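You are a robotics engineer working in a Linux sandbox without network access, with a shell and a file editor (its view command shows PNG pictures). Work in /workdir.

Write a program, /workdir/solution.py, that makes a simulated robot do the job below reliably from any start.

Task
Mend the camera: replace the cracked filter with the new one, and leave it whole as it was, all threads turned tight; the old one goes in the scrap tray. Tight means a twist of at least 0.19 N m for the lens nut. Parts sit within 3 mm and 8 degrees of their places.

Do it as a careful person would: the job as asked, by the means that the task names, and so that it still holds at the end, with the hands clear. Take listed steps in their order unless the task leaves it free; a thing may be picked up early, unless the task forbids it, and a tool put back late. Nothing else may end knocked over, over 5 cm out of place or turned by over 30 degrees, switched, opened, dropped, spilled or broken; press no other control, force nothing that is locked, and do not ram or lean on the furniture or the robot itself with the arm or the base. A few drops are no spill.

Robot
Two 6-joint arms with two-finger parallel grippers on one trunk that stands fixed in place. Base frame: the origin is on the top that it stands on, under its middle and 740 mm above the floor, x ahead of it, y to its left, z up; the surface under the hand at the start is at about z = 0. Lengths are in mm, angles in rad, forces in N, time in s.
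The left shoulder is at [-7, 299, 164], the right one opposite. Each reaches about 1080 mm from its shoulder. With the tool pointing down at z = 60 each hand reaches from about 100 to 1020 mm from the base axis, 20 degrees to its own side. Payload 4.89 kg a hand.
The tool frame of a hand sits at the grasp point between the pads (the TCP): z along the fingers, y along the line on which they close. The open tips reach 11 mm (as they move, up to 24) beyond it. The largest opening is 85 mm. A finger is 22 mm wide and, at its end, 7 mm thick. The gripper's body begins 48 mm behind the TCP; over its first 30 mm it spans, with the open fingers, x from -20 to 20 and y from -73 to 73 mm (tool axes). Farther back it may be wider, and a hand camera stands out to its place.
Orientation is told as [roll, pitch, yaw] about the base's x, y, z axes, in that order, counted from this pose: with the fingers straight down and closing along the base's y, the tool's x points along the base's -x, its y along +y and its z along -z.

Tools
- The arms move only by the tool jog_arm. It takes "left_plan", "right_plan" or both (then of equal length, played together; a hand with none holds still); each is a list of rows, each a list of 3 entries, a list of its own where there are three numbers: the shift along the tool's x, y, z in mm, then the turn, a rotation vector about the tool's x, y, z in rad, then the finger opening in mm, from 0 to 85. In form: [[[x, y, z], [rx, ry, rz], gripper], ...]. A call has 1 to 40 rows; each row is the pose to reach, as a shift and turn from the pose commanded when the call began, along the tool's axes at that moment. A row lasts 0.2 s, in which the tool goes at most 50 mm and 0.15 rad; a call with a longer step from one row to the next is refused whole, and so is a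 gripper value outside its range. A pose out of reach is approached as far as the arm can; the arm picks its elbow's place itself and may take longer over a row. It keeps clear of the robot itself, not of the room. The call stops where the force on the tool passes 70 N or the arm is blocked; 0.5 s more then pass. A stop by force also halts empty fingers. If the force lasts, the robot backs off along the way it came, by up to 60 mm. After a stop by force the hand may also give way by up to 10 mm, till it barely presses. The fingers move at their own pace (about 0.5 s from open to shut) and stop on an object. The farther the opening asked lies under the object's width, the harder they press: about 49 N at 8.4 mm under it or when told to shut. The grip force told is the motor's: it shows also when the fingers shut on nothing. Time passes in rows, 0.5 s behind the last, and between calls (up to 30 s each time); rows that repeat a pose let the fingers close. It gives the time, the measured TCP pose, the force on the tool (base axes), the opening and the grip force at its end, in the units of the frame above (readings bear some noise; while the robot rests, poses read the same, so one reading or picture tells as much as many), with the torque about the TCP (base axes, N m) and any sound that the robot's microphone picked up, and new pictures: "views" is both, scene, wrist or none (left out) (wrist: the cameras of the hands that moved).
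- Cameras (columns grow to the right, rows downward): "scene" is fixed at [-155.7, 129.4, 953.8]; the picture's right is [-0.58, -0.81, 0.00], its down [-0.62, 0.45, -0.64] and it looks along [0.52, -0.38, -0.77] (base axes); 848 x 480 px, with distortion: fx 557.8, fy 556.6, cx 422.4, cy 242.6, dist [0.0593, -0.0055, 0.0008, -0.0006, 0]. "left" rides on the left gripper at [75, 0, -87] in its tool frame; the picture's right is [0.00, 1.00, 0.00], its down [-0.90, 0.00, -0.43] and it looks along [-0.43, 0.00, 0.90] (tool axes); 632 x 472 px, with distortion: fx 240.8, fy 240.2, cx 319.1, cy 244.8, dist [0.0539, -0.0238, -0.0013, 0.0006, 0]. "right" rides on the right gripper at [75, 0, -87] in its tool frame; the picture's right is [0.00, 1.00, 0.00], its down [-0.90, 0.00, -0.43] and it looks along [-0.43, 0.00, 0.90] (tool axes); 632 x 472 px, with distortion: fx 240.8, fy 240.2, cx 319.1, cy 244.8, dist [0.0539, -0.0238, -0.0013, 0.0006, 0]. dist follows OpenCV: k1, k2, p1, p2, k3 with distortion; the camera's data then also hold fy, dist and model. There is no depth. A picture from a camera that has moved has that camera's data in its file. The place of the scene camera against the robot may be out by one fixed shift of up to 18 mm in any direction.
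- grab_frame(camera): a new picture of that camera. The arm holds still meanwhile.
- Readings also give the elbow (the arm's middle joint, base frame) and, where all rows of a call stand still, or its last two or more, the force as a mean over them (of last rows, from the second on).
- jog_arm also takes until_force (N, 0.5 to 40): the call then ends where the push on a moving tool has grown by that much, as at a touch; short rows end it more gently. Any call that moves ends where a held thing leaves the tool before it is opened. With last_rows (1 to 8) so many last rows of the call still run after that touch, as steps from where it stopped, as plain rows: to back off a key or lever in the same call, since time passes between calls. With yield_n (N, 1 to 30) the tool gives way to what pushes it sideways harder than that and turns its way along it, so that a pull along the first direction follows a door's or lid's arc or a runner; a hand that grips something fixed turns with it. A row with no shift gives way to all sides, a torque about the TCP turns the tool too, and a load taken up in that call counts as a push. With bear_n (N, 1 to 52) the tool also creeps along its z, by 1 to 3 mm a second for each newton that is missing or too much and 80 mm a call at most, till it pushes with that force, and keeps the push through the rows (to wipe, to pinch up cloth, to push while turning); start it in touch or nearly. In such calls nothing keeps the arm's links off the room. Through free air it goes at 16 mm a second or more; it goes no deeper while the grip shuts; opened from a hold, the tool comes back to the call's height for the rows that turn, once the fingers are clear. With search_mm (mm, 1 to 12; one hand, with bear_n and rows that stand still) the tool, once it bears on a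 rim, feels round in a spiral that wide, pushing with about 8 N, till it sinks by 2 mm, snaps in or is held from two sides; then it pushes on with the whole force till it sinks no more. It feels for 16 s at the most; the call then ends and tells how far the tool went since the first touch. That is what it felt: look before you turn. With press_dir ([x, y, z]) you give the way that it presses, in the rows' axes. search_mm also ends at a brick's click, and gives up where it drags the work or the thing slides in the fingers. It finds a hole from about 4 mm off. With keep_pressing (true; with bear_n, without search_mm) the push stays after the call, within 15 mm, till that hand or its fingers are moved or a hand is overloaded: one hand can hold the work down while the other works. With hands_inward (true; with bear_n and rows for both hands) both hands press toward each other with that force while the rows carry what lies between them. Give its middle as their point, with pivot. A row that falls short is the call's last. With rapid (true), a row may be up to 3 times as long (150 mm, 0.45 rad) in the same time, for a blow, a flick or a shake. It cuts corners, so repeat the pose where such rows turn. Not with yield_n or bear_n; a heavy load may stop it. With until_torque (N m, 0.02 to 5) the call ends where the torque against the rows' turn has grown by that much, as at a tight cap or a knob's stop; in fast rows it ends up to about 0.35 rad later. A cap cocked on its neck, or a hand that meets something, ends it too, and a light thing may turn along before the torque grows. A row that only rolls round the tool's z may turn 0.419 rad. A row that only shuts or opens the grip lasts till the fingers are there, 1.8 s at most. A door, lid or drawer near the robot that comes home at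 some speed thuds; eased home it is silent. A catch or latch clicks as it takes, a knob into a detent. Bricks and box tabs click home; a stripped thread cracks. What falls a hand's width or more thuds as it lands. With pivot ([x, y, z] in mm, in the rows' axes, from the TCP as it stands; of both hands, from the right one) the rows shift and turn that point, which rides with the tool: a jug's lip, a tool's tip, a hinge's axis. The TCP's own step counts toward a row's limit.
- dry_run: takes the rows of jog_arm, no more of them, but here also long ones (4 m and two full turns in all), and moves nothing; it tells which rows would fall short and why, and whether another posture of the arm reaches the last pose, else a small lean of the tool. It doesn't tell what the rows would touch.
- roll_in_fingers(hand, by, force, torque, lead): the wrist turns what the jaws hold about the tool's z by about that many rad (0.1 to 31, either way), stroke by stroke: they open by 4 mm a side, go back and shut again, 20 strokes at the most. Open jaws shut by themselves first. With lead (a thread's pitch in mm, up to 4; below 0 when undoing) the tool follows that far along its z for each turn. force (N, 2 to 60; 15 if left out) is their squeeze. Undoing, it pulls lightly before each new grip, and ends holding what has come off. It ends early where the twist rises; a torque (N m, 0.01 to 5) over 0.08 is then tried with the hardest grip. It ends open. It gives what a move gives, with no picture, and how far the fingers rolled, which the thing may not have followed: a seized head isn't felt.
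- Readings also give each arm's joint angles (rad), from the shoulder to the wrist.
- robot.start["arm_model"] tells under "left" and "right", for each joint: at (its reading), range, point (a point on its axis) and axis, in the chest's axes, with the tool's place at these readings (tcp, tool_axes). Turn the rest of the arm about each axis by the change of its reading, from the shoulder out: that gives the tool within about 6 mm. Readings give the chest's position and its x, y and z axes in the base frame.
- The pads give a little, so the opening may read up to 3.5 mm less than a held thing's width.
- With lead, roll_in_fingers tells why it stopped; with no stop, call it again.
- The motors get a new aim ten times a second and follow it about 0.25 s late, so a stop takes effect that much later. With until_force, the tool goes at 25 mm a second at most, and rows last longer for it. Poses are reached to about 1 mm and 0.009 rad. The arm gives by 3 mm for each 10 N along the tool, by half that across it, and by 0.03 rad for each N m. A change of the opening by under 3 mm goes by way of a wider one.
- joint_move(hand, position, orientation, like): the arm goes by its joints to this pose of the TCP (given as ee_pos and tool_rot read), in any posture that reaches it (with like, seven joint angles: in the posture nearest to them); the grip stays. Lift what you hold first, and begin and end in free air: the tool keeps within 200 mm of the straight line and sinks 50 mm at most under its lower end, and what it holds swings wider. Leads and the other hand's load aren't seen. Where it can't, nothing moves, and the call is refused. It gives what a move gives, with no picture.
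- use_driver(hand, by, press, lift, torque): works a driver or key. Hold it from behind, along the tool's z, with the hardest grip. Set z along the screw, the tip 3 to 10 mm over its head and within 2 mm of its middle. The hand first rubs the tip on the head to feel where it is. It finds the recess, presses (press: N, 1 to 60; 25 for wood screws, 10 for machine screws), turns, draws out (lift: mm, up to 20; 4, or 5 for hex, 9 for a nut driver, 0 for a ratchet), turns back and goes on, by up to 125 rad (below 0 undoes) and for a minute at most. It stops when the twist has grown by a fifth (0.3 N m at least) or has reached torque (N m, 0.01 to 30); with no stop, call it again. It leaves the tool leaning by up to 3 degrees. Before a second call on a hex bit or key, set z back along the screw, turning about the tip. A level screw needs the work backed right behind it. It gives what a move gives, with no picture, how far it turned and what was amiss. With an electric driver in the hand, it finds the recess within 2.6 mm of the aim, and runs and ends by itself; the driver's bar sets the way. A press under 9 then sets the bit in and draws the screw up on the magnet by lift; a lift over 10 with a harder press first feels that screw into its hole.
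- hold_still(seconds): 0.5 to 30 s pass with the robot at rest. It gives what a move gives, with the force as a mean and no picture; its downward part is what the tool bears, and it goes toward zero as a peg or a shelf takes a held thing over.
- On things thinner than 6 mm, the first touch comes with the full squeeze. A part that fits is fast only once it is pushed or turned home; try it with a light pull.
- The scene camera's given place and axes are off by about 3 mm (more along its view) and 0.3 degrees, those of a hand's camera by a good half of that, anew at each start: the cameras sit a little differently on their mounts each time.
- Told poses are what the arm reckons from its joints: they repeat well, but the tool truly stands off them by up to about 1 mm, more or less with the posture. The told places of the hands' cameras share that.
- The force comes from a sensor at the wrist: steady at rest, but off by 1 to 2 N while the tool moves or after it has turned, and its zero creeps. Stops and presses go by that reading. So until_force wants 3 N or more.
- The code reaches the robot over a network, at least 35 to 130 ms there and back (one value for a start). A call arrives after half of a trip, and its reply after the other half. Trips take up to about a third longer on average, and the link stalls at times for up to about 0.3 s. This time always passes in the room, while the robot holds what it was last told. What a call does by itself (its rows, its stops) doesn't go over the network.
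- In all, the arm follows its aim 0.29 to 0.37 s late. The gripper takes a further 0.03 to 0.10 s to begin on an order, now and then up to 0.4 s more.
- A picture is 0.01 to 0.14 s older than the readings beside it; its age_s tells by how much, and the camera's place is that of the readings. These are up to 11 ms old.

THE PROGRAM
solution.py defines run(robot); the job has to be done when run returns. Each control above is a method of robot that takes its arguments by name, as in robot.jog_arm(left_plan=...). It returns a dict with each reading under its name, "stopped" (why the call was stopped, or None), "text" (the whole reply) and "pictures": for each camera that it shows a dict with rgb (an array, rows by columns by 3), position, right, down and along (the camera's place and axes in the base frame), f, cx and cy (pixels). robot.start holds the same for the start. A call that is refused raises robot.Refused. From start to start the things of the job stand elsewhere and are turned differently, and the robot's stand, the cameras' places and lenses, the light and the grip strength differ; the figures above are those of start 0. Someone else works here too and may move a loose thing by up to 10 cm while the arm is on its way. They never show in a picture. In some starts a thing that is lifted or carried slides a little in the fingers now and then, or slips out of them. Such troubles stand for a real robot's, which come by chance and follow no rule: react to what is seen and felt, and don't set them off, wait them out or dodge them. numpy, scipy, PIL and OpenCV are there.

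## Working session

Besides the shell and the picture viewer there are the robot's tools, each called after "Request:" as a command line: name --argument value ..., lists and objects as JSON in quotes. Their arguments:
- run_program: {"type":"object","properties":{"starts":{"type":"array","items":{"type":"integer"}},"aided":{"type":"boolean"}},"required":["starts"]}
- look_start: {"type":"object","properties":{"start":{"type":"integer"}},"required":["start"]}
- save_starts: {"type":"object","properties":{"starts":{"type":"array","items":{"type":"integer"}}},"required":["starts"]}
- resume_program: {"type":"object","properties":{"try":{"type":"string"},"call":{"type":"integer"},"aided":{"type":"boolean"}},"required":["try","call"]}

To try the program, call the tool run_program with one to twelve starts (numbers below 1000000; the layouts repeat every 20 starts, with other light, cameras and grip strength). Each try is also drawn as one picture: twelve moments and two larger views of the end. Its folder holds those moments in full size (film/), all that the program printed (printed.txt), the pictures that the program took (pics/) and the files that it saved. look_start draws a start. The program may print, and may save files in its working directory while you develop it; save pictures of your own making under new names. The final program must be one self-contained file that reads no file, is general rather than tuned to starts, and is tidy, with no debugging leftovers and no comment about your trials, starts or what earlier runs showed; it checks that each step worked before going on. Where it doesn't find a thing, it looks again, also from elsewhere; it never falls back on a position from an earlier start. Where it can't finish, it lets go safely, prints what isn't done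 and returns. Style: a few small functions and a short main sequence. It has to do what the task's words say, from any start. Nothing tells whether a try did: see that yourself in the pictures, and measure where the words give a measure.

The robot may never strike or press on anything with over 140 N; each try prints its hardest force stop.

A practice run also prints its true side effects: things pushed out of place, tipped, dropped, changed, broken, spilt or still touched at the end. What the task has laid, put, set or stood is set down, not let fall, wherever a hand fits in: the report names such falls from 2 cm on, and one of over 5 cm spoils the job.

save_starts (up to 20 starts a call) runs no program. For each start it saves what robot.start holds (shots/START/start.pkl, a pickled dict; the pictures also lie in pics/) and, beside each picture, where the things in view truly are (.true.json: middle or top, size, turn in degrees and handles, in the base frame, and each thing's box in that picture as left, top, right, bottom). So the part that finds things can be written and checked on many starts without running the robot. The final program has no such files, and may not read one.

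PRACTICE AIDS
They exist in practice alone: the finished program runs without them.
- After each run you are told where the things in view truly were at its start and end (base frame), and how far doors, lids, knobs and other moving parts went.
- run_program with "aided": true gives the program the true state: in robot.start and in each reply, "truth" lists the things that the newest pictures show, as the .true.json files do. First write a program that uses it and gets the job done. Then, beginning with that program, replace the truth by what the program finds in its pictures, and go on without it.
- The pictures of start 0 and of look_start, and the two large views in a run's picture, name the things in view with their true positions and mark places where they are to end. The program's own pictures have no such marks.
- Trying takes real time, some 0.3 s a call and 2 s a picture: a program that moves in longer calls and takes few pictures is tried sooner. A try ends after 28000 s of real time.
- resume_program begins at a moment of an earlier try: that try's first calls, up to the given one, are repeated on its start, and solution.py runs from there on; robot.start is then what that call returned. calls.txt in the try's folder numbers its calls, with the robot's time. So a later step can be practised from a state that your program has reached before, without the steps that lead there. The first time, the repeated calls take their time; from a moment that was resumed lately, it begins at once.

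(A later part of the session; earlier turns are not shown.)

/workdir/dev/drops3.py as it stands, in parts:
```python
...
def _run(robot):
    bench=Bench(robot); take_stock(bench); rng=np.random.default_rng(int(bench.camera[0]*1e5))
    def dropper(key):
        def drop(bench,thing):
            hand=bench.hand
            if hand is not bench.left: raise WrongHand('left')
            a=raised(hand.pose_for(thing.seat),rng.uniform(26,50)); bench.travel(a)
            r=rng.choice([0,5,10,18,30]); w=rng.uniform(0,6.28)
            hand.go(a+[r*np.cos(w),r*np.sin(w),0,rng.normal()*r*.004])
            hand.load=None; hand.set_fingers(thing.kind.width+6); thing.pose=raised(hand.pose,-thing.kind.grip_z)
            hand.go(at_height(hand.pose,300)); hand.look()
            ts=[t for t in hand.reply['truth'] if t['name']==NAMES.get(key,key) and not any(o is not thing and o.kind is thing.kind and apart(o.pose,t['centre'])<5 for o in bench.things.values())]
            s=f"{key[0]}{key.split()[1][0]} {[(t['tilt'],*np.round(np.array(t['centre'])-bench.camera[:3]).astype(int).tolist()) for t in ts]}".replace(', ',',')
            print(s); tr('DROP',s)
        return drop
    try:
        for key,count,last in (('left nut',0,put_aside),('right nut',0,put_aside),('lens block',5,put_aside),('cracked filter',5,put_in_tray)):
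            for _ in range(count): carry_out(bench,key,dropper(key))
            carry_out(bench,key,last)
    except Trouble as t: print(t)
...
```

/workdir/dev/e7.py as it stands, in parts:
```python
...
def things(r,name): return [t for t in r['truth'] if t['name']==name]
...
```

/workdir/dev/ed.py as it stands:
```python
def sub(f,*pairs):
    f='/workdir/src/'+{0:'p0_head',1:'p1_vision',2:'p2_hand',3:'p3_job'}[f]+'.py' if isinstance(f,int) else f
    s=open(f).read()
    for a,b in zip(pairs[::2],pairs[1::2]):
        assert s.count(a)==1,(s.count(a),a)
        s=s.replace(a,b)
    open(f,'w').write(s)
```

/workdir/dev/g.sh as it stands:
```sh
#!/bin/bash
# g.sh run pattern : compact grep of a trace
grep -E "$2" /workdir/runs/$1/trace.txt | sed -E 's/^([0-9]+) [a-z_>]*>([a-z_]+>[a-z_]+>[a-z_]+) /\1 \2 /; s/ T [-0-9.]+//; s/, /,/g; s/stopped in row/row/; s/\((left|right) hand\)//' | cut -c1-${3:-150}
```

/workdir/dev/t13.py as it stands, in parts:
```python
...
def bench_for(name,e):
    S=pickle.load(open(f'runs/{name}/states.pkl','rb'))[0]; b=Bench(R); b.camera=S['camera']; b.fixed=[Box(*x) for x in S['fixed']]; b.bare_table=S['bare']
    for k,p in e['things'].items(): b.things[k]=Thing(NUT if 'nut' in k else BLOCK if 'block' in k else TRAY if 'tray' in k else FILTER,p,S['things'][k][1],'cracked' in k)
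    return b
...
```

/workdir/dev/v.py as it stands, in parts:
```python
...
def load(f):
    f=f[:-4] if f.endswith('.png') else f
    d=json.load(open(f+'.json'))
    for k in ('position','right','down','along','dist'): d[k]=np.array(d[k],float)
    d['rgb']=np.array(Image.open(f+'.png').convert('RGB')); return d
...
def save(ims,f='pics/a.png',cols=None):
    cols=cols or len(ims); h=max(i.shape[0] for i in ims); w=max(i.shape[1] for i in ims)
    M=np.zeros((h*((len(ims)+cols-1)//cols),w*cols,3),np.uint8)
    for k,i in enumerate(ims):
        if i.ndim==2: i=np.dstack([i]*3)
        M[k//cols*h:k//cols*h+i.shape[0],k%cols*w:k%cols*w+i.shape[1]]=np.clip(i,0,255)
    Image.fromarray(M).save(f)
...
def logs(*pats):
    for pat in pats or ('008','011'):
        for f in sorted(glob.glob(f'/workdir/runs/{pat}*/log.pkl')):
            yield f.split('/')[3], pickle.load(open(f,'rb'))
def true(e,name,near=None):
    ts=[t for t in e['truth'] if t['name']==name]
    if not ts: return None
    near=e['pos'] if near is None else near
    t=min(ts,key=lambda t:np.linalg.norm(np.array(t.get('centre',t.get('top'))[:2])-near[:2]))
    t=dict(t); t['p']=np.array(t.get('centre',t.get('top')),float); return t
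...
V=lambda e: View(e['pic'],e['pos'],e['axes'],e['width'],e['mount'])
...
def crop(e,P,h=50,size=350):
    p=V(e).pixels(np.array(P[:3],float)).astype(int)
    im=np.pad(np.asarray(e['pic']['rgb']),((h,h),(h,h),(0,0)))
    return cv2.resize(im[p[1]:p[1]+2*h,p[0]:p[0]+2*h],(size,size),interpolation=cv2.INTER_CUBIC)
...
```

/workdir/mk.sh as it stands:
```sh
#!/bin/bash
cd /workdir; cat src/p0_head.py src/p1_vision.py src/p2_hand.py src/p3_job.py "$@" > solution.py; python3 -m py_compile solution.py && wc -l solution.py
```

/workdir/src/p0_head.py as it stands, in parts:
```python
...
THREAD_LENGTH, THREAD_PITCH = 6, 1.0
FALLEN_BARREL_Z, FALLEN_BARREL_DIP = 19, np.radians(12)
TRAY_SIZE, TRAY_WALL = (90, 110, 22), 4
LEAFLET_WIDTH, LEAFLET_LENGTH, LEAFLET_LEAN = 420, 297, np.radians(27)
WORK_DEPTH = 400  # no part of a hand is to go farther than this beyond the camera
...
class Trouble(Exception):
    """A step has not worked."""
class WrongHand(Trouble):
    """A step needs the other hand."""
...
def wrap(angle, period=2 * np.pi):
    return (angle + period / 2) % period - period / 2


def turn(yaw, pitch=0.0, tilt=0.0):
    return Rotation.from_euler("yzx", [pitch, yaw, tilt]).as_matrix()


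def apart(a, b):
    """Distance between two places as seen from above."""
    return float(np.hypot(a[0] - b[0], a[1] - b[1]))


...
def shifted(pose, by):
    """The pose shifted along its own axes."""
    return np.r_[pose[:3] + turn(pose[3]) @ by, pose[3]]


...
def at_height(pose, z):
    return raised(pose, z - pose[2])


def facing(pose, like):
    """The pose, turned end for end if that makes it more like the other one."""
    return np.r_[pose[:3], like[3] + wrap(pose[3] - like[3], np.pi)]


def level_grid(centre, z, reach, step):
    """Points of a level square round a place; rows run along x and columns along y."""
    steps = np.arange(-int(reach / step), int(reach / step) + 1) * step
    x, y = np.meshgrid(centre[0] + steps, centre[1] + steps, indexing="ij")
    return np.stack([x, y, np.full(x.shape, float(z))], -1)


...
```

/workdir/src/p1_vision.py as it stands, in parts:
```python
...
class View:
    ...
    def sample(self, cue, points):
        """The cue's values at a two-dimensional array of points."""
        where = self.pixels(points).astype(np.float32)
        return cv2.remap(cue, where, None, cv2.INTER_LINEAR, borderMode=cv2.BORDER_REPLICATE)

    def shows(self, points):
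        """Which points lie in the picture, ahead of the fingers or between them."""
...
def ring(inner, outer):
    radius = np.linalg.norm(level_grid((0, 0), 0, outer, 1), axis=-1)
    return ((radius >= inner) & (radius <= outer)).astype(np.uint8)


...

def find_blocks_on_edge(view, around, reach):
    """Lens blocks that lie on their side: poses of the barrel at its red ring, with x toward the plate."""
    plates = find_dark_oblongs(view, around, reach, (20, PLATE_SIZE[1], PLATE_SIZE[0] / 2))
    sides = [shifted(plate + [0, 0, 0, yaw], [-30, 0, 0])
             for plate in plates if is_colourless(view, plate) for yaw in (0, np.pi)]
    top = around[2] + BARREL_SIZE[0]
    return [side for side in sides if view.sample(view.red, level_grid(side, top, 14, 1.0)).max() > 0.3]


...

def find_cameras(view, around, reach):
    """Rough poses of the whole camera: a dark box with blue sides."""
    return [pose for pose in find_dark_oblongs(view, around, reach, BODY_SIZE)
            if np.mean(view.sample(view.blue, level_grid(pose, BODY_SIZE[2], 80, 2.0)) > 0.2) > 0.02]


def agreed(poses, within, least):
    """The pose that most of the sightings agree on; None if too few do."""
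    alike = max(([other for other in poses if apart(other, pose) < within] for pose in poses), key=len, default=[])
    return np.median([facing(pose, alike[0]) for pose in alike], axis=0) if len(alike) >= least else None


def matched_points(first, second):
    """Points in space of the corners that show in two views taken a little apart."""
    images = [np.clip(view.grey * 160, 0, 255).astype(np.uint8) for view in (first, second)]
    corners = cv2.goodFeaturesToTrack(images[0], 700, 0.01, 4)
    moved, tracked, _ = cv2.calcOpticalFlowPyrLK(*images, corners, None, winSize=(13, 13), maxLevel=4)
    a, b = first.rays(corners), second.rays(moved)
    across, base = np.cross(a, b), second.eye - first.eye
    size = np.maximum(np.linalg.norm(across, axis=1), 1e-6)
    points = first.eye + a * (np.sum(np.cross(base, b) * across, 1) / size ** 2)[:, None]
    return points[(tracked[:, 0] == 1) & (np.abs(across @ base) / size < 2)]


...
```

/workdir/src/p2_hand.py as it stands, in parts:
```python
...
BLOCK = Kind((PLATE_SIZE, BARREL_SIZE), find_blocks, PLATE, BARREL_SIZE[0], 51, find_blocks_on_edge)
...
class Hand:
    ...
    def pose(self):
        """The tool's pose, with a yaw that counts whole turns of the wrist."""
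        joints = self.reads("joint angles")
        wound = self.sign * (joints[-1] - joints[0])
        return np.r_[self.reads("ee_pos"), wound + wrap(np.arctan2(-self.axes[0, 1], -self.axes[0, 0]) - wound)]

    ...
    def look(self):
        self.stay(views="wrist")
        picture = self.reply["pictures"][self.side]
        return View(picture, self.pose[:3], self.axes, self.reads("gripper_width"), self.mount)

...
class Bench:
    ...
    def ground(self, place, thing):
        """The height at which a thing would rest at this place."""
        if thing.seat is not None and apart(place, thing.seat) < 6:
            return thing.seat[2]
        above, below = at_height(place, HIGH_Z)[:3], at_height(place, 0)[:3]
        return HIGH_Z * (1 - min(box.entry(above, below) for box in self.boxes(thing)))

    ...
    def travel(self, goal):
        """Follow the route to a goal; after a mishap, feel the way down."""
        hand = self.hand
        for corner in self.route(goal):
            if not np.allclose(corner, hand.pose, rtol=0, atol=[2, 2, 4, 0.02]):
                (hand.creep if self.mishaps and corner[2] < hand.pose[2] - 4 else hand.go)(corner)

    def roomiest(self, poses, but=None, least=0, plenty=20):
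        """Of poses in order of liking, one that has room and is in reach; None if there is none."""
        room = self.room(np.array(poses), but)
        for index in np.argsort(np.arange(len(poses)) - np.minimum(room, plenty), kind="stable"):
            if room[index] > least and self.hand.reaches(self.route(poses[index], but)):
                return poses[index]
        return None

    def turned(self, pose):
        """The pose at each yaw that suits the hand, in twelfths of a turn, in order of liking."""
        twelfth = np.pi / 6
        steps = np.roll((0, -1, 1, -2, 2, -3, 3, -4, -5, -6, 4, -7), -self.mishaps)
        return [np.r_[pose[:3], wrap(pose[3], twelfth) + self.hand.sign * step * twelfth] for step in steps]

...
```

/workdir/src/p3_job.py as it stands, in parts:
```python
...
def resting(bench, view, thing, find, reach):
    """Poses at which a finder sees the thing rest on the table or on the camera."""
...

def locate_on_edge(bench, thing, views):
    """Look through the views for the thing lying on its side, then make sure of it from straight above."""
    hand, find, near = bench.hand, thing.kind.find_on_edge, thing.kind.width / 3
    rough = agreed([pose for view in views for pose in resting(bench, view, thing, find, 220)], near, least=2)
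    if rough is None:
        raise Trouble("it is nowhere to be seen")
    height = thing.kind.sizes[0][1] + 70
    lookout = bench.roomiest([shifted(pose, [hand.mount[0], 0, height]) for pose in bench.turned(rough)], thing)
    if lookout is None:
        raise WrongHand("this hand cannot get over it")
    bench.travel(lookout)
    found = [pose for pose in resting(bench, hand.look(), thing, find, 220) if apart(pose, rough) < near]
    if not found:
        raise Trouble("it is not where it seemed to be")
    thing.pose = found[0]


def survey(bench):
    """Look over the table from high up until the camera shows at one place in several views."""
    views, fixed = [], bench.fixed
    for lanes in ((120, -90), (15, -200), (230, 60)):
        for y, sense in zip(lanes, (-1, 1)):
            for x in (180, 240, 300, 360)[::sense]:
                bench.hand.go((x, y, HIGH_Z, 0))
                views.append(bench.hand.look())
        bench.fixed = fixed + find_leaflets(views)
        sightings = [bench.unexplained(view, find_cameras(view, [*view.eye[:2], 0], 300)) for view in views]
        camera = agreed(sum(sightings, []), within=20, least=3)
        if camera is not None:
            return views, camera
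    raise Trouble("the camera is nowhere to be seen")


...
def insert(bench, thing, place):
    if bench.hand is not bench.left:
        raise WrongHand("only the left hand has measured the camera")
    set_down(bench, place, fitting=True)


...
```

Request:
run_program --starts '[0,3,9,12,13,18,20,29]' --aided true

```text
start 0: the program ran to its end; ended at 1629 s after 896 calls; force stops 0; side effects: none; picture: runs/034_start0/film.png
truly, at the start (base frame, mm): new filter middle [175.0, -89.0, 7.0], turned -114.0 degrees; lens block middle [280.0, -65.0, 89.0], turned -90.0 degrees; lens nut middle [280.0, -9.0, 88.0], turned -90.0 degrees; lens nut middle [280.0, -121.0, 88.0], turned -90.0 degrees; scrap tray top [280.0, -385.0, 4.0], turned -90.0 degrees; leaflet middle [545.0, -15.0, 133.0], turned -86.0 degrees; notebook middle [560.0, -535.0, 7.0], turned -83.0 degrees; masking tape middle [575.0, -800.0, 13.0], turned -90.0 degrees
truly, at the end (base frame, mm): new filter middle [19.0, -336.0, 7.0], turned -59.0 degrees; lens block middle [352.0, -233.0, 30.0], turned -150.0 degrees; lens nut middle [388.0, 55.0, 8.0], turned -156.0 degrees; lens nut middle [182.0, -190.0, 8.0], turned -171.0 degrees; cracked filter middle [281.0, -385.0, 11.0], turned -121.0 degrees; scrap tray top [280.0, -385.0, 4.0], turned -90.0 degrees; scrap tray middle [280.0, -385.0, 11.0], turned -90.0 degrees; notebook middle [560.0, -535.0, 7.0], turned -83.0 degrees
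lb [(102,-173,-57,24)]
The lens block: it lay on its side.
lb [(102,-183,51,24)]
The lens block: it lay on its side.
lb [(102,120,-84,24)]
The lens block: it lay on its side.
lb [(102,119,61,24)]
The lens block: it lay on its side.
lb [(102,-163,-67,24)]
The lens block: it lay on its side.
cf [(0,0,-1,65)]
cf [(0,0,0,65)]
cf [(0,0,0,65)]
cf [(0,0,0,65)]
cf [(0,0,0,65)]

start 3: the program ran to its end; ended at 697 s after 206 calls; force stops 0; side effects: none; picture: runs/034_start3/film.png
truly, at the start (base frame, mm): new filter middle [322.0, -238.0, 7.0], turned 117.0 degrees; lens block middle [230.0, -65.0, 89.0], turned -90.0 degrees; lens nut middle [230.0, -9.0, 88.0], turned -90.0 degrees; lens nut middle [230.0, -121.0, 88.0], turned -90.0 degrees; scrap tray top [165.0, -291.0, 4.0], turned -27.0 degrees; leaflet middle [449.0, 26.0, 133.0], turned -98.0 degrees; notebook middle [510.0, -535.0, 7.0], turned -83.0 degrees; masking tape middle [525.0, -800.0, 13.0], turned -90.0 degrees
truly, at the end (base frame, mm): new filter middle [322.0, -238.0, 7.0], turned 117.0 degrees; lens block middle [339.0, -56.0, 32.0], turned -84.0 degrees; lens nut middle [195.0, 104.0, 8.0], turned 173.0 degrees; lens nut middle [110.0, -149.0, 8.0], turned 0.0 degrees; cracked filter middle [230.0, -65.0, 65.0], turned -92.0 degrees; scrap tray top [165.0, -291.0, 4.0], turned -27.0 degrees; leaflet middle [464.0, 27.0, 133.0], turned -95.0 degrees; scrap tray middle [165.0, -291.0, 11.0], turned -27.0 degrees
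lb [(131,109,9,32)]
The lens block: it is not where it seemed to be.
The lens block: it is nowhere to be seen.
The lens block: it is not where it seemed to be.
too many mishaps with the lens block

start 9: the program ran to its end; ended at 706 s after 220 calls; force stops 0; side effects: none; picture: runs/034_start9/film.png
truly, at the start (base frame, mm): new filter middle [395.0, -190.0, 7.0], turned -89.0 degrees; lens block middle [280.0, -15.0, 89.0], turned -90.0 degrees; lens nut middle [280.0, 41.0, 88.0], turned -90.0 degrees; lens nut middle [280.0, -71.0, 88.0], turned -90.0 degrees; scrap tray top [280.0, -335.0, 4.0], turned -90.0 degrees; leaflet middle [562.0, -108.0, 133.0], turned -94.0 degrees; notebook middle [560.0, -485.0, 7.0], turned -83.0 degrees; scrap tray middle [280.0, -335.0, 11.0], turned -90.0 degrees
truly, at the end (base frame, mm): new filter middle [395.0, -190.0, 7.0], turned -89.0 degrees; lens block middle [421.0, -104.0, 24.0], turned -104.0 degrees; lens nut middle [172.0, 93.0, 8.0], turned -143.0 degrees; lens nut middle [173.0, -123.0, 8.0], turned -157.0 degrees; cracked filter middle [280.0, -15.0, 65.0], turned -90.0 degrees; scrap tray top [280.0, -335.0, 4.0], turned -90.0 degrees; leaflet middle [562.0, -108.0, 133.0], turned -94.0 degrees; scrap tray middle [280.0, -335.0, 11.0], turned -90.0 degrees
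lb [(102,147,-64,24)]
The lens block: it is not between the fingers.
The lens block: it is not between the fingers.
The lens block: it is not where it seemed to be.
too many mishaps with the lens block

start 12: the program ran to its end; ended at 684 s after 208 calls; force stops 0; side effects: none; picture: runs/034_start12/film.png
truly, at the start (base frame, mm): new filter middle [82.0, -193.0, 7.0], turned 158.0 degrees; lens block middle [230.0, -15.0, 89.0], turned -90.0 degrees; lens nut middle [230.0, 41.0, 88.0], turned -90.0 degrees; lens nut middle [230.0, -71.0, 88.0], turned -90.0 degrees; scrap tray top [278.0, -176.0, 4.0], turned -150.0 degrees; leaflet middle [497.0, -109.0, 133.0], turned -85.0 degrees; notebook middle [510.0, -485.0, 7.0], turned -83.0 degrees; scrap tray middle [278.0, -176.0, 11.0], turned -150.0 degrees
truly, at the end (base frame, mm): new filter middle [82.0, -193.0, 7.0], turned 158.0 degrees; lens block middle [90.0, -4.0, 24.0], turned -76.0 degrees; lens nut middle [122.0, 105.0, 8.0], turned -156.0 degrees; lens nut middle [123.0, -111.0, 8.0], turned -165.0 degrees; cracked filter middle [231.0, -15.0, 65.0], turned -90.0 degrees; scrap tray top [278.0, -176.0, 4.0], turned -150.0 degrees; scrap tray middle [278.0, -176.0, 11.0], turned -150.0 degrees; leaflet middle [497.0, -109.0, 133.0], turned -85.0 degrees
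lb [(102,-140,12,24)]
The lens block: it is not where it seemed to be.
The lens block: it is not where it seemed to be.
The lens block: it is not where it seemed to be.
too many mishaps with the lens block

start 13: the program ran to its end; ended at 709 s after 246 calls; force stops 0; side effects: none; picture: runs/034_start13/film.png
truly, at the start (base frame, mm): new filter middle [280.0, -229.0, 7.0], turned -59.0 degrees; lens block middle [230.0, -15.0, 89.0], turned -90.0 degrees; lens nut middle [230.0, 41.0, 88.0], turned -90.0 degrees; lens nut middle [230.0, -71.0, 88.0], turned -90.0 degrees; scrap tray top [230.0, -335.0, 4.0], turned -90.0 degrees; leaflet middle [489.0, -114.0, 133.0], turned -87.0 degrees; notebook middle [510.0, -485.0, 7.0], turned -83.0 degrees
truly, at the end (base frame, mm): new filter middle [280.0, -229.0, 7.0], turned -59.0 degrees; lens block middle [205.0, -17.0, 96.0], turned -90.0 degrees; lens nut middle [254.0, 153.0, 8.0], turned -126.0 degrees; lens nut middle [123.0, -122.0, 8.0], turned -2.0 degrees; scrap tray top [230.0, -335.0, 4.0], turned -90.0 degrees
lb [(0,0,0,89)]
lb [(0,0,-1,89)]
lb [(0,0,-1,89)]
lb [(31,-25,-2,96)]
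The lens block: it is nowhere to be seen.
The lens block: it is nowhere to be seen.
The lens block: it is nowhere to be seen.
too many mishaps with the lens block

start 18: the program ran to its end; ended at 1195 s after 528 calls; force stops 0; side effects: none; picture: runs/034_start18/film.png
truly, at the start (base frame, mm): new filter middle [383.0, -97.0, 7.0], turned 91.0 degrees; lens block middle [330.0, 35.0, 89.0], turned -90.0 degrees; lens nut middle [330.0, 91.0, 88.0], turned -90.0 degrees; lens nut middle [330.0, -21.0, 88.0], turned -90.0 degrees; scrap tray top [343.0, -258.0, 4.0], turned 167.0 degrees; leaflet middle [586.0, 65.0, 133.0], turned -94.0 degrees; scrap tray middle [343.0, -258.0, 11.0], turned 167.0 degrees; notebook middle [610.0, -435.0, 7.0], turned -83.0 degrees
truly, at the end (base frame, mm): new filter middle [383.0, -97.0, 7.0], turned 91.0 degrees; lens block middle [186.0, -182.0, 30.0], turned -60.0 degrees; lens nut middle [221.0, 144.0, 8.0], turned -118.0 degrees; lens nut middle [223.0, -73.0, 8.0], turned -144.0 degrees; cracked filter middle [470.0, 0.0, 17.0], turned 170.0 degrees; scrap tray top [343.0, -258.0, 4.0], turned 167.0 degrees; leaflet middle [586.0, 65.0, 133.0], turned -94.0 degrees; scrap tray middle [343.0, -258.0, 11.0], turned 167.0 degrees
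lb [(0,0,0,89)]
lb [(0,0,-1,89)]
lb [(102,-160,-38,24)]
The lens block: it lay on its side.
lb [(0,0,0,89)]
lb [(102,-90,41,24)]
The lens block: it lay on its side.
cf [(0,0,0,65)]
cf [(0,0,0,65)]
cf [(0,11,122,7)]
cf [(90,140,-35,17)]
The cracked filter: it is not where it seemed to be.
The cracked filter: it is not where it seemed to be.
The cracked filter: it is not where it seemed to be.
too many mishaps with the cracked filter

start 20: the program ran to its end; ended at 893 s after 347 calls; force stops 0; side effects: cr filter on the floor; picture: runs/034_start20/film.png
truly, at the start (base frame, mm): new filter middle [175.0, -89.0, 7.0], turned -114.0 degrees; lens block middle [280.0, -65.0, 89.0], turned -90.0 degrees; lens nut middle [280.0, -9.0, 88.0], turned -90.0 degrees; lens nut middle [280.0, -121.0, 88.0], turned -90.0 degrees; scrap tray top [280.0, -385.0, 4.0], turned -90.0 degrees; leaflet middle [545.0, -15.0, 133.0], turned -86.0 degrees; notebook middle [560.0, -535.0, 7.0], turned -83.0 degrees; masking tape middle [575.0, -800.0, 13.0], turned -90.0 degrees
truly, at the end (base frame, mm): new filter middle [-257.0, -616.0, -733.0], turned -91.0 degrees; lens block middle [437.0, -56.0, 33.0], turned 82.0 degrees; lens nut middle [388.0, 55.0, 8.0], turned -157.0 degrees; lens nut middle [172.0, -185.0, 8.0], turned -158.0 degrees; cracked filter middle [280.0, -65.0, 65.0], turned -91.0 degrees; scrap tray top [280.0, -385.0, 4.0], turned -90.0 degrees; leaflet middle [546.0, -15.0, 133.0], turned -86.0 degrees
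lb [(102,-159,7,24)]
The lens block: it lay on its side.
lb [(138,157,9,33)]
The lens block: it is not where it seemed to be.
The lens block: it is not where it seemed to be.
The lens block: it is not where it seemed to be.
too many mishaps with the lens block

start 29: the program ran to its end; ended at 1004 s after 343 calls; force stops 0; side effects: none; picture: runs/034_start29/film.png
truly, at the start (base frame, mm): new filter middle [395.0, -190.0, 7.0], turned -89.0 degrees; lens block middle [280.0, -15.0, 89.0], turned -90.0 degrees; lens nut middle [280.0, 41.0, 88.0], turned -90.0 degrees; lens nut middle [280.0, -71.0, 88.0], turned -90.0 degrees; scrap tray top [280.0, -335.0, 4.0], turned -90.0 degrees; leaflet middle [562.0, -108.0, 133.0], turned -94.0 degrees; notebook middle [560.0, -485.0, 7.0], turned -83.0 degrees; masking tape middle [575.0, -750.0, 13.0], turned -90.0 degrees
truly, at the end (base frame, mm): new filter middle [395.0, -190.0, 7.0], turned -89.0 degrees; lens block middle [442.0, 0.0, 24.0], turned 91.0 degrees; lens nut middle [173.0, 92.0, 8.0], turned -144.0 degrees; lens nut middle [244.0, -183.0, 8.0], turned -34.0 degrees; scrap tray top [280.0, -335.0, 4.0], turned -90.0 degrees
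The right nut: it slipped out of the fingers.
lb [(102,-199,8,24)]
The lens block: it lay on its side.
lb [(102,161,16,24)]
The lens block: it is nowhere to be seen.
The lens block: it is nowhere to be seen.
The lens block: it is nowhere to be seen.
too many mishaps with the lens block
```

```bash
cd /workdir && cat > dev/t17.py <<'EOF'
from t13 import *
import re
def drops(name):
    T=open(f'runs/{name}/trace.txt').read(); out=[]
    for m in re.finditer(r'DROP (\w+) \[\((.*?)\)',T):
        p=re.search(r'PIC(\d+)',T[m.end():])
        if p: out.append((m.group(1),eval(m.group(2)),int(p.group(1))))
    return out
if __name__=='__main__':
    ims=[]
    for s in (3,9,12,13,18,20,29):
        name=f'034_start{s}'; L=next(logs(name+'/'))[1] if 0 else pickle.load(open(f'runs/{name}/log.pkl','rb')); k,t,i=drops(name)[-1]; b=bench_for(name,L[i]); P=b.camera[:3]+t[1:]
        near=sorted(range(i,len(L)),key=lambda j:np.linalg.norm(V(L[j]).eye-P-[-60,0,200]))[0]
        print(name,t,i,near,[(j,L[j]['tag'][:8],L[j]['pos'].astype(int).tolist()) for j in range(i,len(L)) if L[j]['tag']!='look_around'])
        ims.append(crop(L[near],P,100,330))
    save(ims,cols=4)
EOF
python3 dev/t17.py;  dev/g.sh 034_start9 "feel|hold" 170 | tail -4
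```

```text
034_start3 (131, 109, 9, 32) 23 27 [(27, 'approach', [326, -46, 96]), (30, 'locate_o', [396, -77, 208]), (52, 'locate_o', [371, -9, 207])]
034_start9 (102, 147, -64, 24) 23 52 [(29, 'locate_o', [490, -56, 207]), (39, 'locate_o', [489, -107, 208]), (52, 'locate_o', [471, -42, 208])]
034_start12 (102, -140, 12, 24) 23 29 [(29, 'locate_o', [146, -27, 207]), (39, 'locate_o', [145, -31, 208]), (52, 'locate_o', [146, 11, 208])]
034_start13 (31, -25, -2, 96) 35 37 []
034_start18 (90, 140, -35, 17) 81 97 [(87, 'locate_o', [400, 37, 162]), (97, 'locate_o', [391, -2, 162]), (110, 'locate_o', [392, 70, 162])]
034_start20 (138, 157, 9, 33) 36 42 [(42, 'approach', [449, -36, 95]), (43, 'locate_o', [474, -60, 208]), (50, 'approach', [447, -42, 96]), (54, 'locate_o', [464, -100, 208]), (57, 'approach', [447, -44, 102]), (68, 'locate_o', [463, -25, 207])]
034_start29 (102, 161, 16, 24) 38 43 []
138 hold>set_fingers>stay l 544.5 [419.5,-73.7,74.6] [-0.005,-0.345] F [0.7,0.0,-0.3] w 50.0 0.0     
175 take>put_right>feel_toward l 619.8 [420.6,-80.9,72.7] [-0.005,-0.347] F [-0.4,0.5,0.7] w 50.0 0.0   row 10 : the force on the tool changed by as muc  
176 hold>set_fingers>stay l 620.9 [421.3,-81.5,75.3] [-0.009,-0.348] F [0.8,-0.2,5.6] w 28.0 0.3     
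177 hold>set_fingers>stay l 622.8 [421.1,-81.6,75.5] [-0.009,-0.348] F [0.2,0.0,0.3] w 50.0 0.1     
```

View /workdir/pics/a.png

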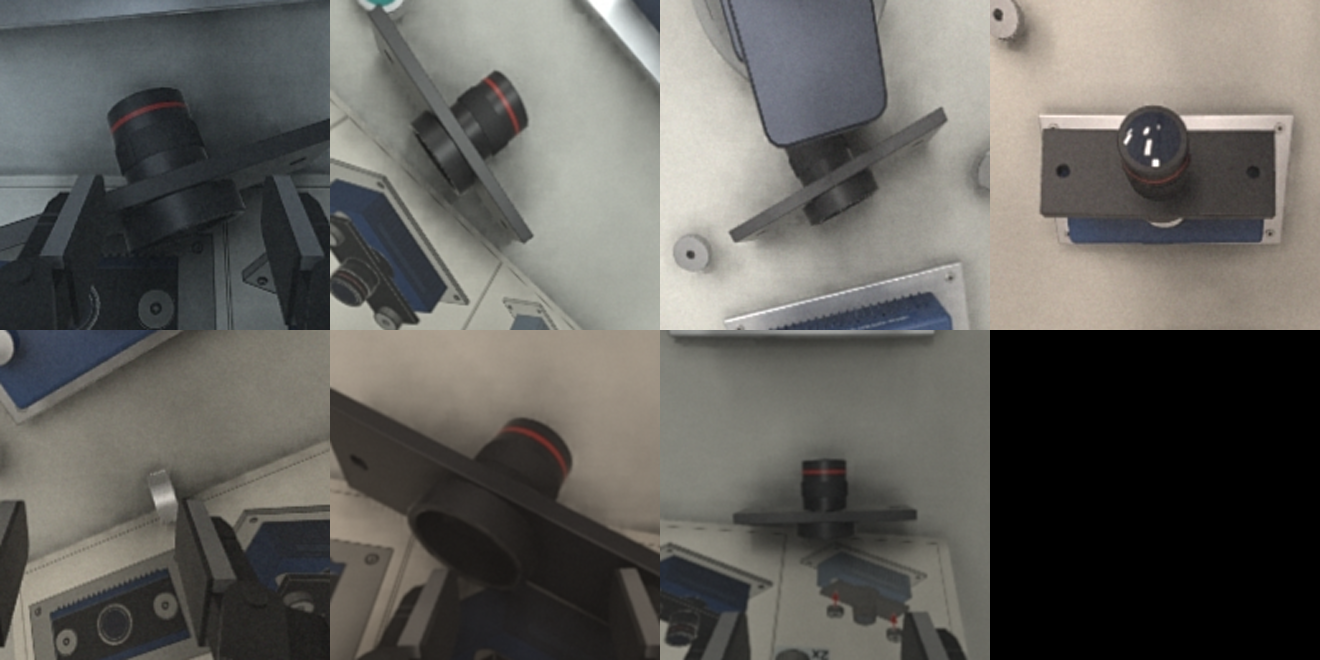

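```bash
cd /workdir && cat > dev/t18.py <<'EOF'
from t17 import *
def load(name): return pickle.load(open(f'runs/{name}/log.pkl','rb'))
def block_cases():
    for f in sorted(glob.glob('runs/029*/trace.txt')+glob.glob('runs/031*/trace.txt')+glob.glob('runs/034*/trace.txt')):
        name=f.split('/')[1]; D=[d for d in drops(name) if d[0]=='lb' and 85<d[1][0]<115]
        if D: L=load(name)
        for k,t,i in D:
            tt=next(x for x in (true(e,'lens block') for e in L[i-1:]) if x)
            es=[e for e in L[i:i+10] if (x:=true(e,'lens block')) is None or apart(x['p'],tt['p'])<2]
            yield name,bench_for(name,L[i]),tt,es
if __name__=='__main__':
    C=[(n,b.camera,[(x.centre,x.axes,x.half) for x in b.fixed],tt,es) for n,b,tt,es in block_cases()]
    pickle.dump(C,open('/tmp/blockcases.pkl','wb')); print(len(C)); print(C[0][3])
    ims=[]
    for n,c,f,tt,es in C:
        e=min(es,key=lambda e:apart(V(e).eye,tt['p'])/V(e).eye[2]); v=V(e)
        g=level_grid((0,0),30,75,.75)@turn(np.radians(tt['turn_deg']+90 if 'turn_deg' in tt else tt['turn']+90)).T+[*tt['p'][:2],0]
        ims+=[v.sample(np.asarray(v.lens['rgb']),g)[40:160],255*v.sample(v.red,g)[40:160]]
    save(ims,cols=6)
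EOF
python3 dev/t18.py
```

```text
20
{'name': 'lens block', 'centre': [446.0, 44.0, 24.0], 'size': [138.0, 52.0, 59.0], 'yaw': -109.0, 'tilt': 102, 'foot_top_z': [-8.0, 55.0], 'p': array([ 446.,   44.,   24.])}Traceback (most recent call last):
  File "/workdir/dev/t18.py", line 17, in <module>
    g=level_grid((0,0),30,75,.75)@turn(np.radians(tt['turn_deg']+90 if 'turn_deg' in tt else tt['turn']+90)).T+[*tt['p'][:2],0]
                                                                                             ~~^^^^^^^^
KeyError: 'turn'
```

```bash
cd /workdir && sed -i "s/tt\['turn_deg'\]+90 if 'turn_deg' in tt else tt\['turn'\]+90/tt['yaw']+90/" dev/t18.py && python3 dev/t18.py >/dev/null
```

```text
(no output)
```

View /workdir/pics/a.png

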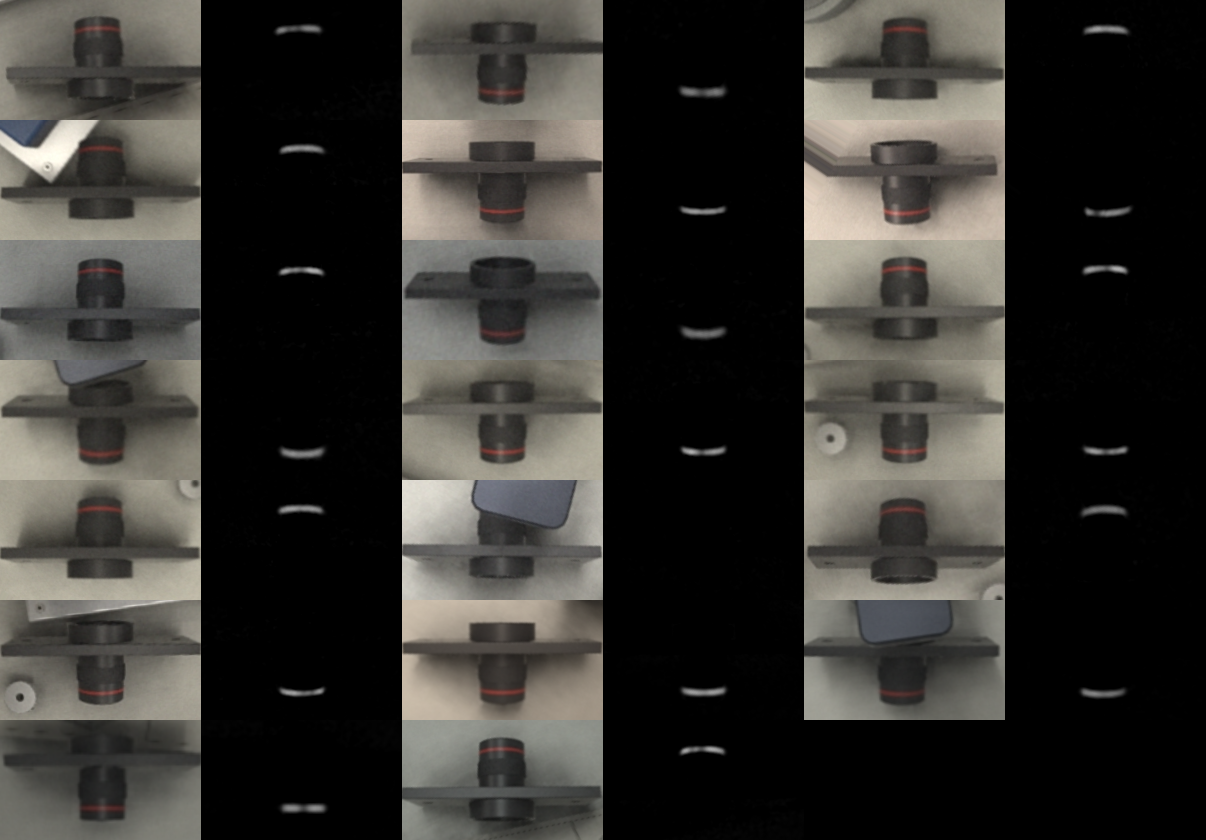

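```bash
cd /workdir && python3 - <<'EOF'
s=open('src/p1_vision.py').read()
a=s.index('def find_blocks_on_edge('); b=s.index('def find_cameras')
s=s[:a]+'''def find_red_oblongs(view, around, reach, size):
    """Poses of red boxes whose top is all in view."""
    grid, speck = level_grid(around, around[2] + size[2], reach + 80, 2.0), ring(0, size[0] // 40)
    labels, count = ndimage.label(ndimage.binary_opening((view.sample(view.red, grid) > 0.3) & view.shows(grid), speck))
    frames = [cv2.minAreaRect(grid[labels == label + 1][:, :2].astype(np.float32)) for label in range(count)]
    return [np.array([x, y, around[2], np.radians(angle + 90 * (a > b))])
            for (x, y), (a, b), angle in frames if np.abs(np.sort([a, b]) - size[:2]).max() < 3 + 0.12 * size[1]]


def find_trays(view, around, reach):
    return find_red_oblongs(view, around, reach, np.subtract(TRAY_SIZE, [0, 0, TRAY_WALL]))


def find_blocks_on_edge(view, around, reach):
    """Lens blocks that lie on their side: poses of the barrel at its red ring, with x toward the dark plate."""
    def lightness(pose):
        return view.sample(view.grey, level_grid(shifted(pose, [27, 0, 0]), pose[2] + RING_SIZE[2], 14, 2.0)).mean()

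    rings = find_red_oblongs(view, around, reach, RING_SIZE)
    return [min(pose, pose + [0, 0, 0, np.pi], key=lightness) for pose in rings]


'''+s[b:]
open('src/p1_vision.py','w').write(s)
import sys; sys.path.insert(0,'dev')
from ed import sub
sub(0,'FALLEN_BARREL_Z, FALLEN_BARREL_DIP = 19, np.radians(12)\n','FALLEN_BARREL_Z, FALLEN_BARREL_DIP = 19, np.radians(12)\nRING_SIZE = (6, 31, 30)  # the red ring of a fallen barrel, as seen from above\n')
EOF
cat > dev/t19.py <<'EOF'
from t13 import *
for n,c,f,tt,es in pickle.load(open('/tmp/blockcases.pkl','rb')):
    b=bench_for(n,es[0]); th=b.things['lens block']; P=tt['p']; yaw=np.radians(tt['yaw']+90)
    S=[p for e in es for p in resting(b,V(e),th,find_blocks_on_edge,220+apart(e['pos'],th.pose))]
    def err(p): return np.r_[((P-p[:3])@turn(p[3]))[:2],np.degrees(wrap(p[3]-yaw,np.pi))].round().astype(int).tolist()
    a=agreed(S,12,2)
    print(n,len(es),None if a is None else err(a),str([err(p) for p in S]).replace(', ',','))
EOF
python3 dev/t19.py
```

```text
029_start18 6 [20, 4, -5] [[18,7,-10],[21,0,1]]
029_start18 10 [24, 1, 3] [[24,1,3],[24,1,3]]
031_start0 8 [23, 0, 1] [[23,-1,1],[24,2,1],[23,0,1]]
031_start0 8 [24, 0, 1] [[24,0,1],[27,1,-3],[24,-1,2]]
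031_start13 8 [22, -1, 0] [[22,-1,0],[23,-1,0],[22,0,0],[22,-3,-4],[22,-1,0]]
031_start13 10 None [[22,0,0]]
031_start16 7 [23, -1, -1] [[23,-1,-1],[22,-1,-1],[23,1,-1]]
031_start16 8 [25, 0, -1] [[25,0,-1],[25,-2,2],[25,-1,3],[24,-2,-2],[27,0,-8],[24,0,0]]
034_start0 7 [24, 0, -2] [[24,0,-5],[23,0,0]]
034_start0 7 [24, -1, 0] [[24,-1,1],[23,-1,0],[25,-1,3],[24,-3,-3],[24,-1,0]]
034_start0 7 [22, -1, 1] [[20,-2,1],[23,0,1]]
034_start0 7 [20, 1, -2] [[20,1,-2],[20,5,-4],[22,-1,2]]
034_start0 7 [23, 0, 0] [[23,1,0],[23,0,0],[23,-1,0],[22,3,-2],[25,1,-1],[24,3,2],[23,0,0]]
034_start12 10 None []
034_start18 7 [22, 0, 0] [[21,0,0],[22,0,0],[22,-2,-1],[23,1,1],[20,3,-1],[23,0,1]]
034_start18 9 [24, 0, 0] [[25,1,4],[24,0,-3],[22,0,2],[24,0,0],[24,1,0]]
034_start20 7 [23, 0, -1] [[23,0,-1],[23,0,-1],[23,0,0],[23,-2,-1],[25,0,5],[25,-1,-2],[24,-1,0]]
034_start29 7 [24, -3, 0] [[24,-4,2],[24,-3,-1],[25,-1,-3],[24,-5,8]]
034_start29 10 None [[19,0,4]]
034_start9 7 [19, 2, -1] [[19,2,-1],[19,2,-1]]
```

```bash
cd /workdir && python3 - <<'EOF'
import sys; sys.path.insert(0,'dev')
from ed import sub
sub(3,'def resting(bench, view, thing, find, reach):','def resting(bench, view, thing, find, reach=None):',
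'find(view, at_height(thing.pose, level), reach):','find(view, at_height(thing.pose, level), reach or 220 + apart(view.tcp, thing.pose)):',
'    find, reach = thing.kind.find, reach or 220 + apart(view.tcp, thing.pose)\n','    find = thing.kind.find\n',
'''    rough = agreed([pose for view in views for pose in resting(bench, view, thing, find, 220)], near, least=2)
''','''    sightings = [pose for view in views for pose in resting(bench, view, thing, find)]
    rough = agreed(sightings, near, least=1 if thing.kind is BLOCK else 2)
''','resting(bench, hand.look(), thing, find, 220)','resting(bench, hand.look(), thing, find)')
EOF
cat > /tmp/a.py <<'EOF'
import sys; sys.path.insert(0,'dev')
from t18 import *
n='034_start18'; L=load(n)
for i in list(range(81,88))+[97,110]:
    b=bench_for(n,L[i]); th=b.things['cracked filter']; v=V(L[i])
    print(i,v.eye,round(L[i]['yaw'],1),v.shows(np.array([[[470,0,25.]]])),th.kind.find_on_edge(v,np.zeros(4),220),[p for p in resting(b,v,th,th.kind.find_on_edge)])
print(b.ground(np.array([470,0,0,0.]),th))
save([crop(L[i],(470,0,20),100,330) for i in (87,97,110)])
EOF
python3 /tmp/a.py
```

```text
81 [ 280.88   52.4   289.46] 0.0 [[ True]] [array([ 335.88,   37.4 ,    0.  ,    0.  ])] [array([ 324.88,   35.4 ,   58.02,    0.  ])]
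82 [ 280.08   53.1   386.56] 0.0 [[ True]] [array([ 466.08,    0.1 ,    0.  ,    1.4 ]), array([ 334.08,   32.1 ,    0.  ,    0.  ])] [array([466.08,   0.1 ,  -0.  ,   1.4 ]), array([ 326.08,   39.1 ,   58.02,    0.  ]), array([306.08,  36.1 ,  58.02,  -1.57])]
83 [ 274.02    2.85  335.32] -0.0 [[ True]] [array([ 335.02,   44.85,    0.  ,    0.  ])] [array([322.02,  31.85,  58.02,  -1.57])]
84 [ 273.5   151.36  336.4 ] 0.0 [[False]] [array([336.5 ,  20.36,   0.  ,  -1.57])] [array([ 324.5 ,   41.36,   58.02,    0.  ])]
85 [ 403.8     2.46  337.  ] 0.0 [[ True]] [array([468.8 ,  -0.54,   0.  ,   1.4 ]), array([ 320.8 ,   38.46,    0.  ,    0.  ])] [array([468.8 ,  -0.54,  -0.  ,   1.4 ]), array([ 336.8 ,   34.46,   58.02,    0.  ])]
86 [ 144.6     1.44  337.01] 0.0 [[ True]] [] []
87 [ 324.55   40.03  248.65] -0.0 [[ True]] [] []
97 [ 327.47   38.    249.25] -0.5 [[ True]] [] []
110 [ 325.15   34.54  248.75] 0.5 [[ True]] [] [array([347.15,  35.54,  58.02,  -1.57])]
0.0
```

View /workdir/pics/a.png

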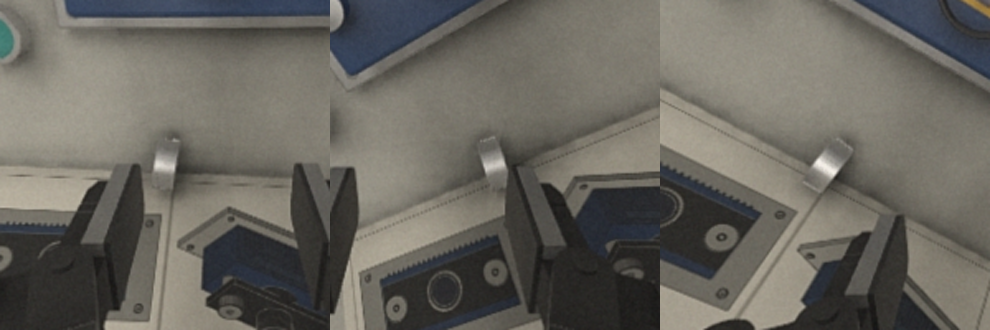

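```bash
cd /workdir && python3 - <<'EOF'
import sys; sys.path.insert(0,'dev')
from ed import sub
s=open('src/p1_vision.py').read()
a=s.index('def agreed('); b=s.index('def matched_points')
s=s[:a]+'''def agreed(poses, within, least):
    """The poses that enough of the sightings agree on, the best first."""
    alike = max(([other for other in poses if apart(other, pose) < within] for pose in poses), key=len, default=[])
    if len(alike) < least:
        return []
    others = [pose for pose in poses if apart(pose, alike[0]) > 2 * within]
    return [np.median([facing(pose, alike[0]) for pose in alike], axis=0)] + agreed(others, within, least)


'''+s[b:]
open('src/p1_vision.py','w').write(s)
s=open('src/p3_job.py').read()
a=s.index('def locate_on_edge('); b=s.index('def survey')
s=s[:a]+'''def fallen_pose(bench, thing, views):
    """Look through the views for the thing lying on its side, then make sure of it from straight above."""
    hand, find, near = bench.hand, thing.kind.find_on_edge, thing.kind.width / 3
    sightings = [pose for view in views for pose in resting(bench, view, thing, find) if apart(pose, thing.seat) > near]
    overhead = [hand.mount[0], 0, thing.kind.sizes[0][1] + 70]
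    for rough in agreed(sightings, near, least=1 if thing.kind is BLOCK else 2):
        lookout = bench.roomiest([shifted(pose, overhead) for pose in bench.turned(rough)], thing)
        if lookout is None:
            raise WrongHand("this hand cannot get over it")
        bench.travel(lookout)
        for pose in resting(bench, hand.look(), thing, find):
            if apart(pose, rough) < near:
                return pose
    raise Trouble("it is nowhere to be seen")


'''+s[b:]
open('src/p3_job.py','w').write(s)
sub(3,'    locate_on_edge(bench, thing, views)\n','    thing.pose = fallen_pose(bench, thing, views)\n',
'''        camera = agreed(sum(sightings, []), within=20, least=3)
        if camera is not None:
            return views, camera
''','''        cameras = agreed(sum(sightings, []), within=20, least=3)
        if cameras:
            return views, cameras[0]
''')
sub('dev/drops3.py',"('lens block',5,put_aside),('cracked filter',5,put_in_tray)","('lens block',4,put_aside),('cracked filter',4,put_in_tray)")
EOF
./mk.sh dev/trace.py dev/drops3.py
```

```text
1151 solution.py
```

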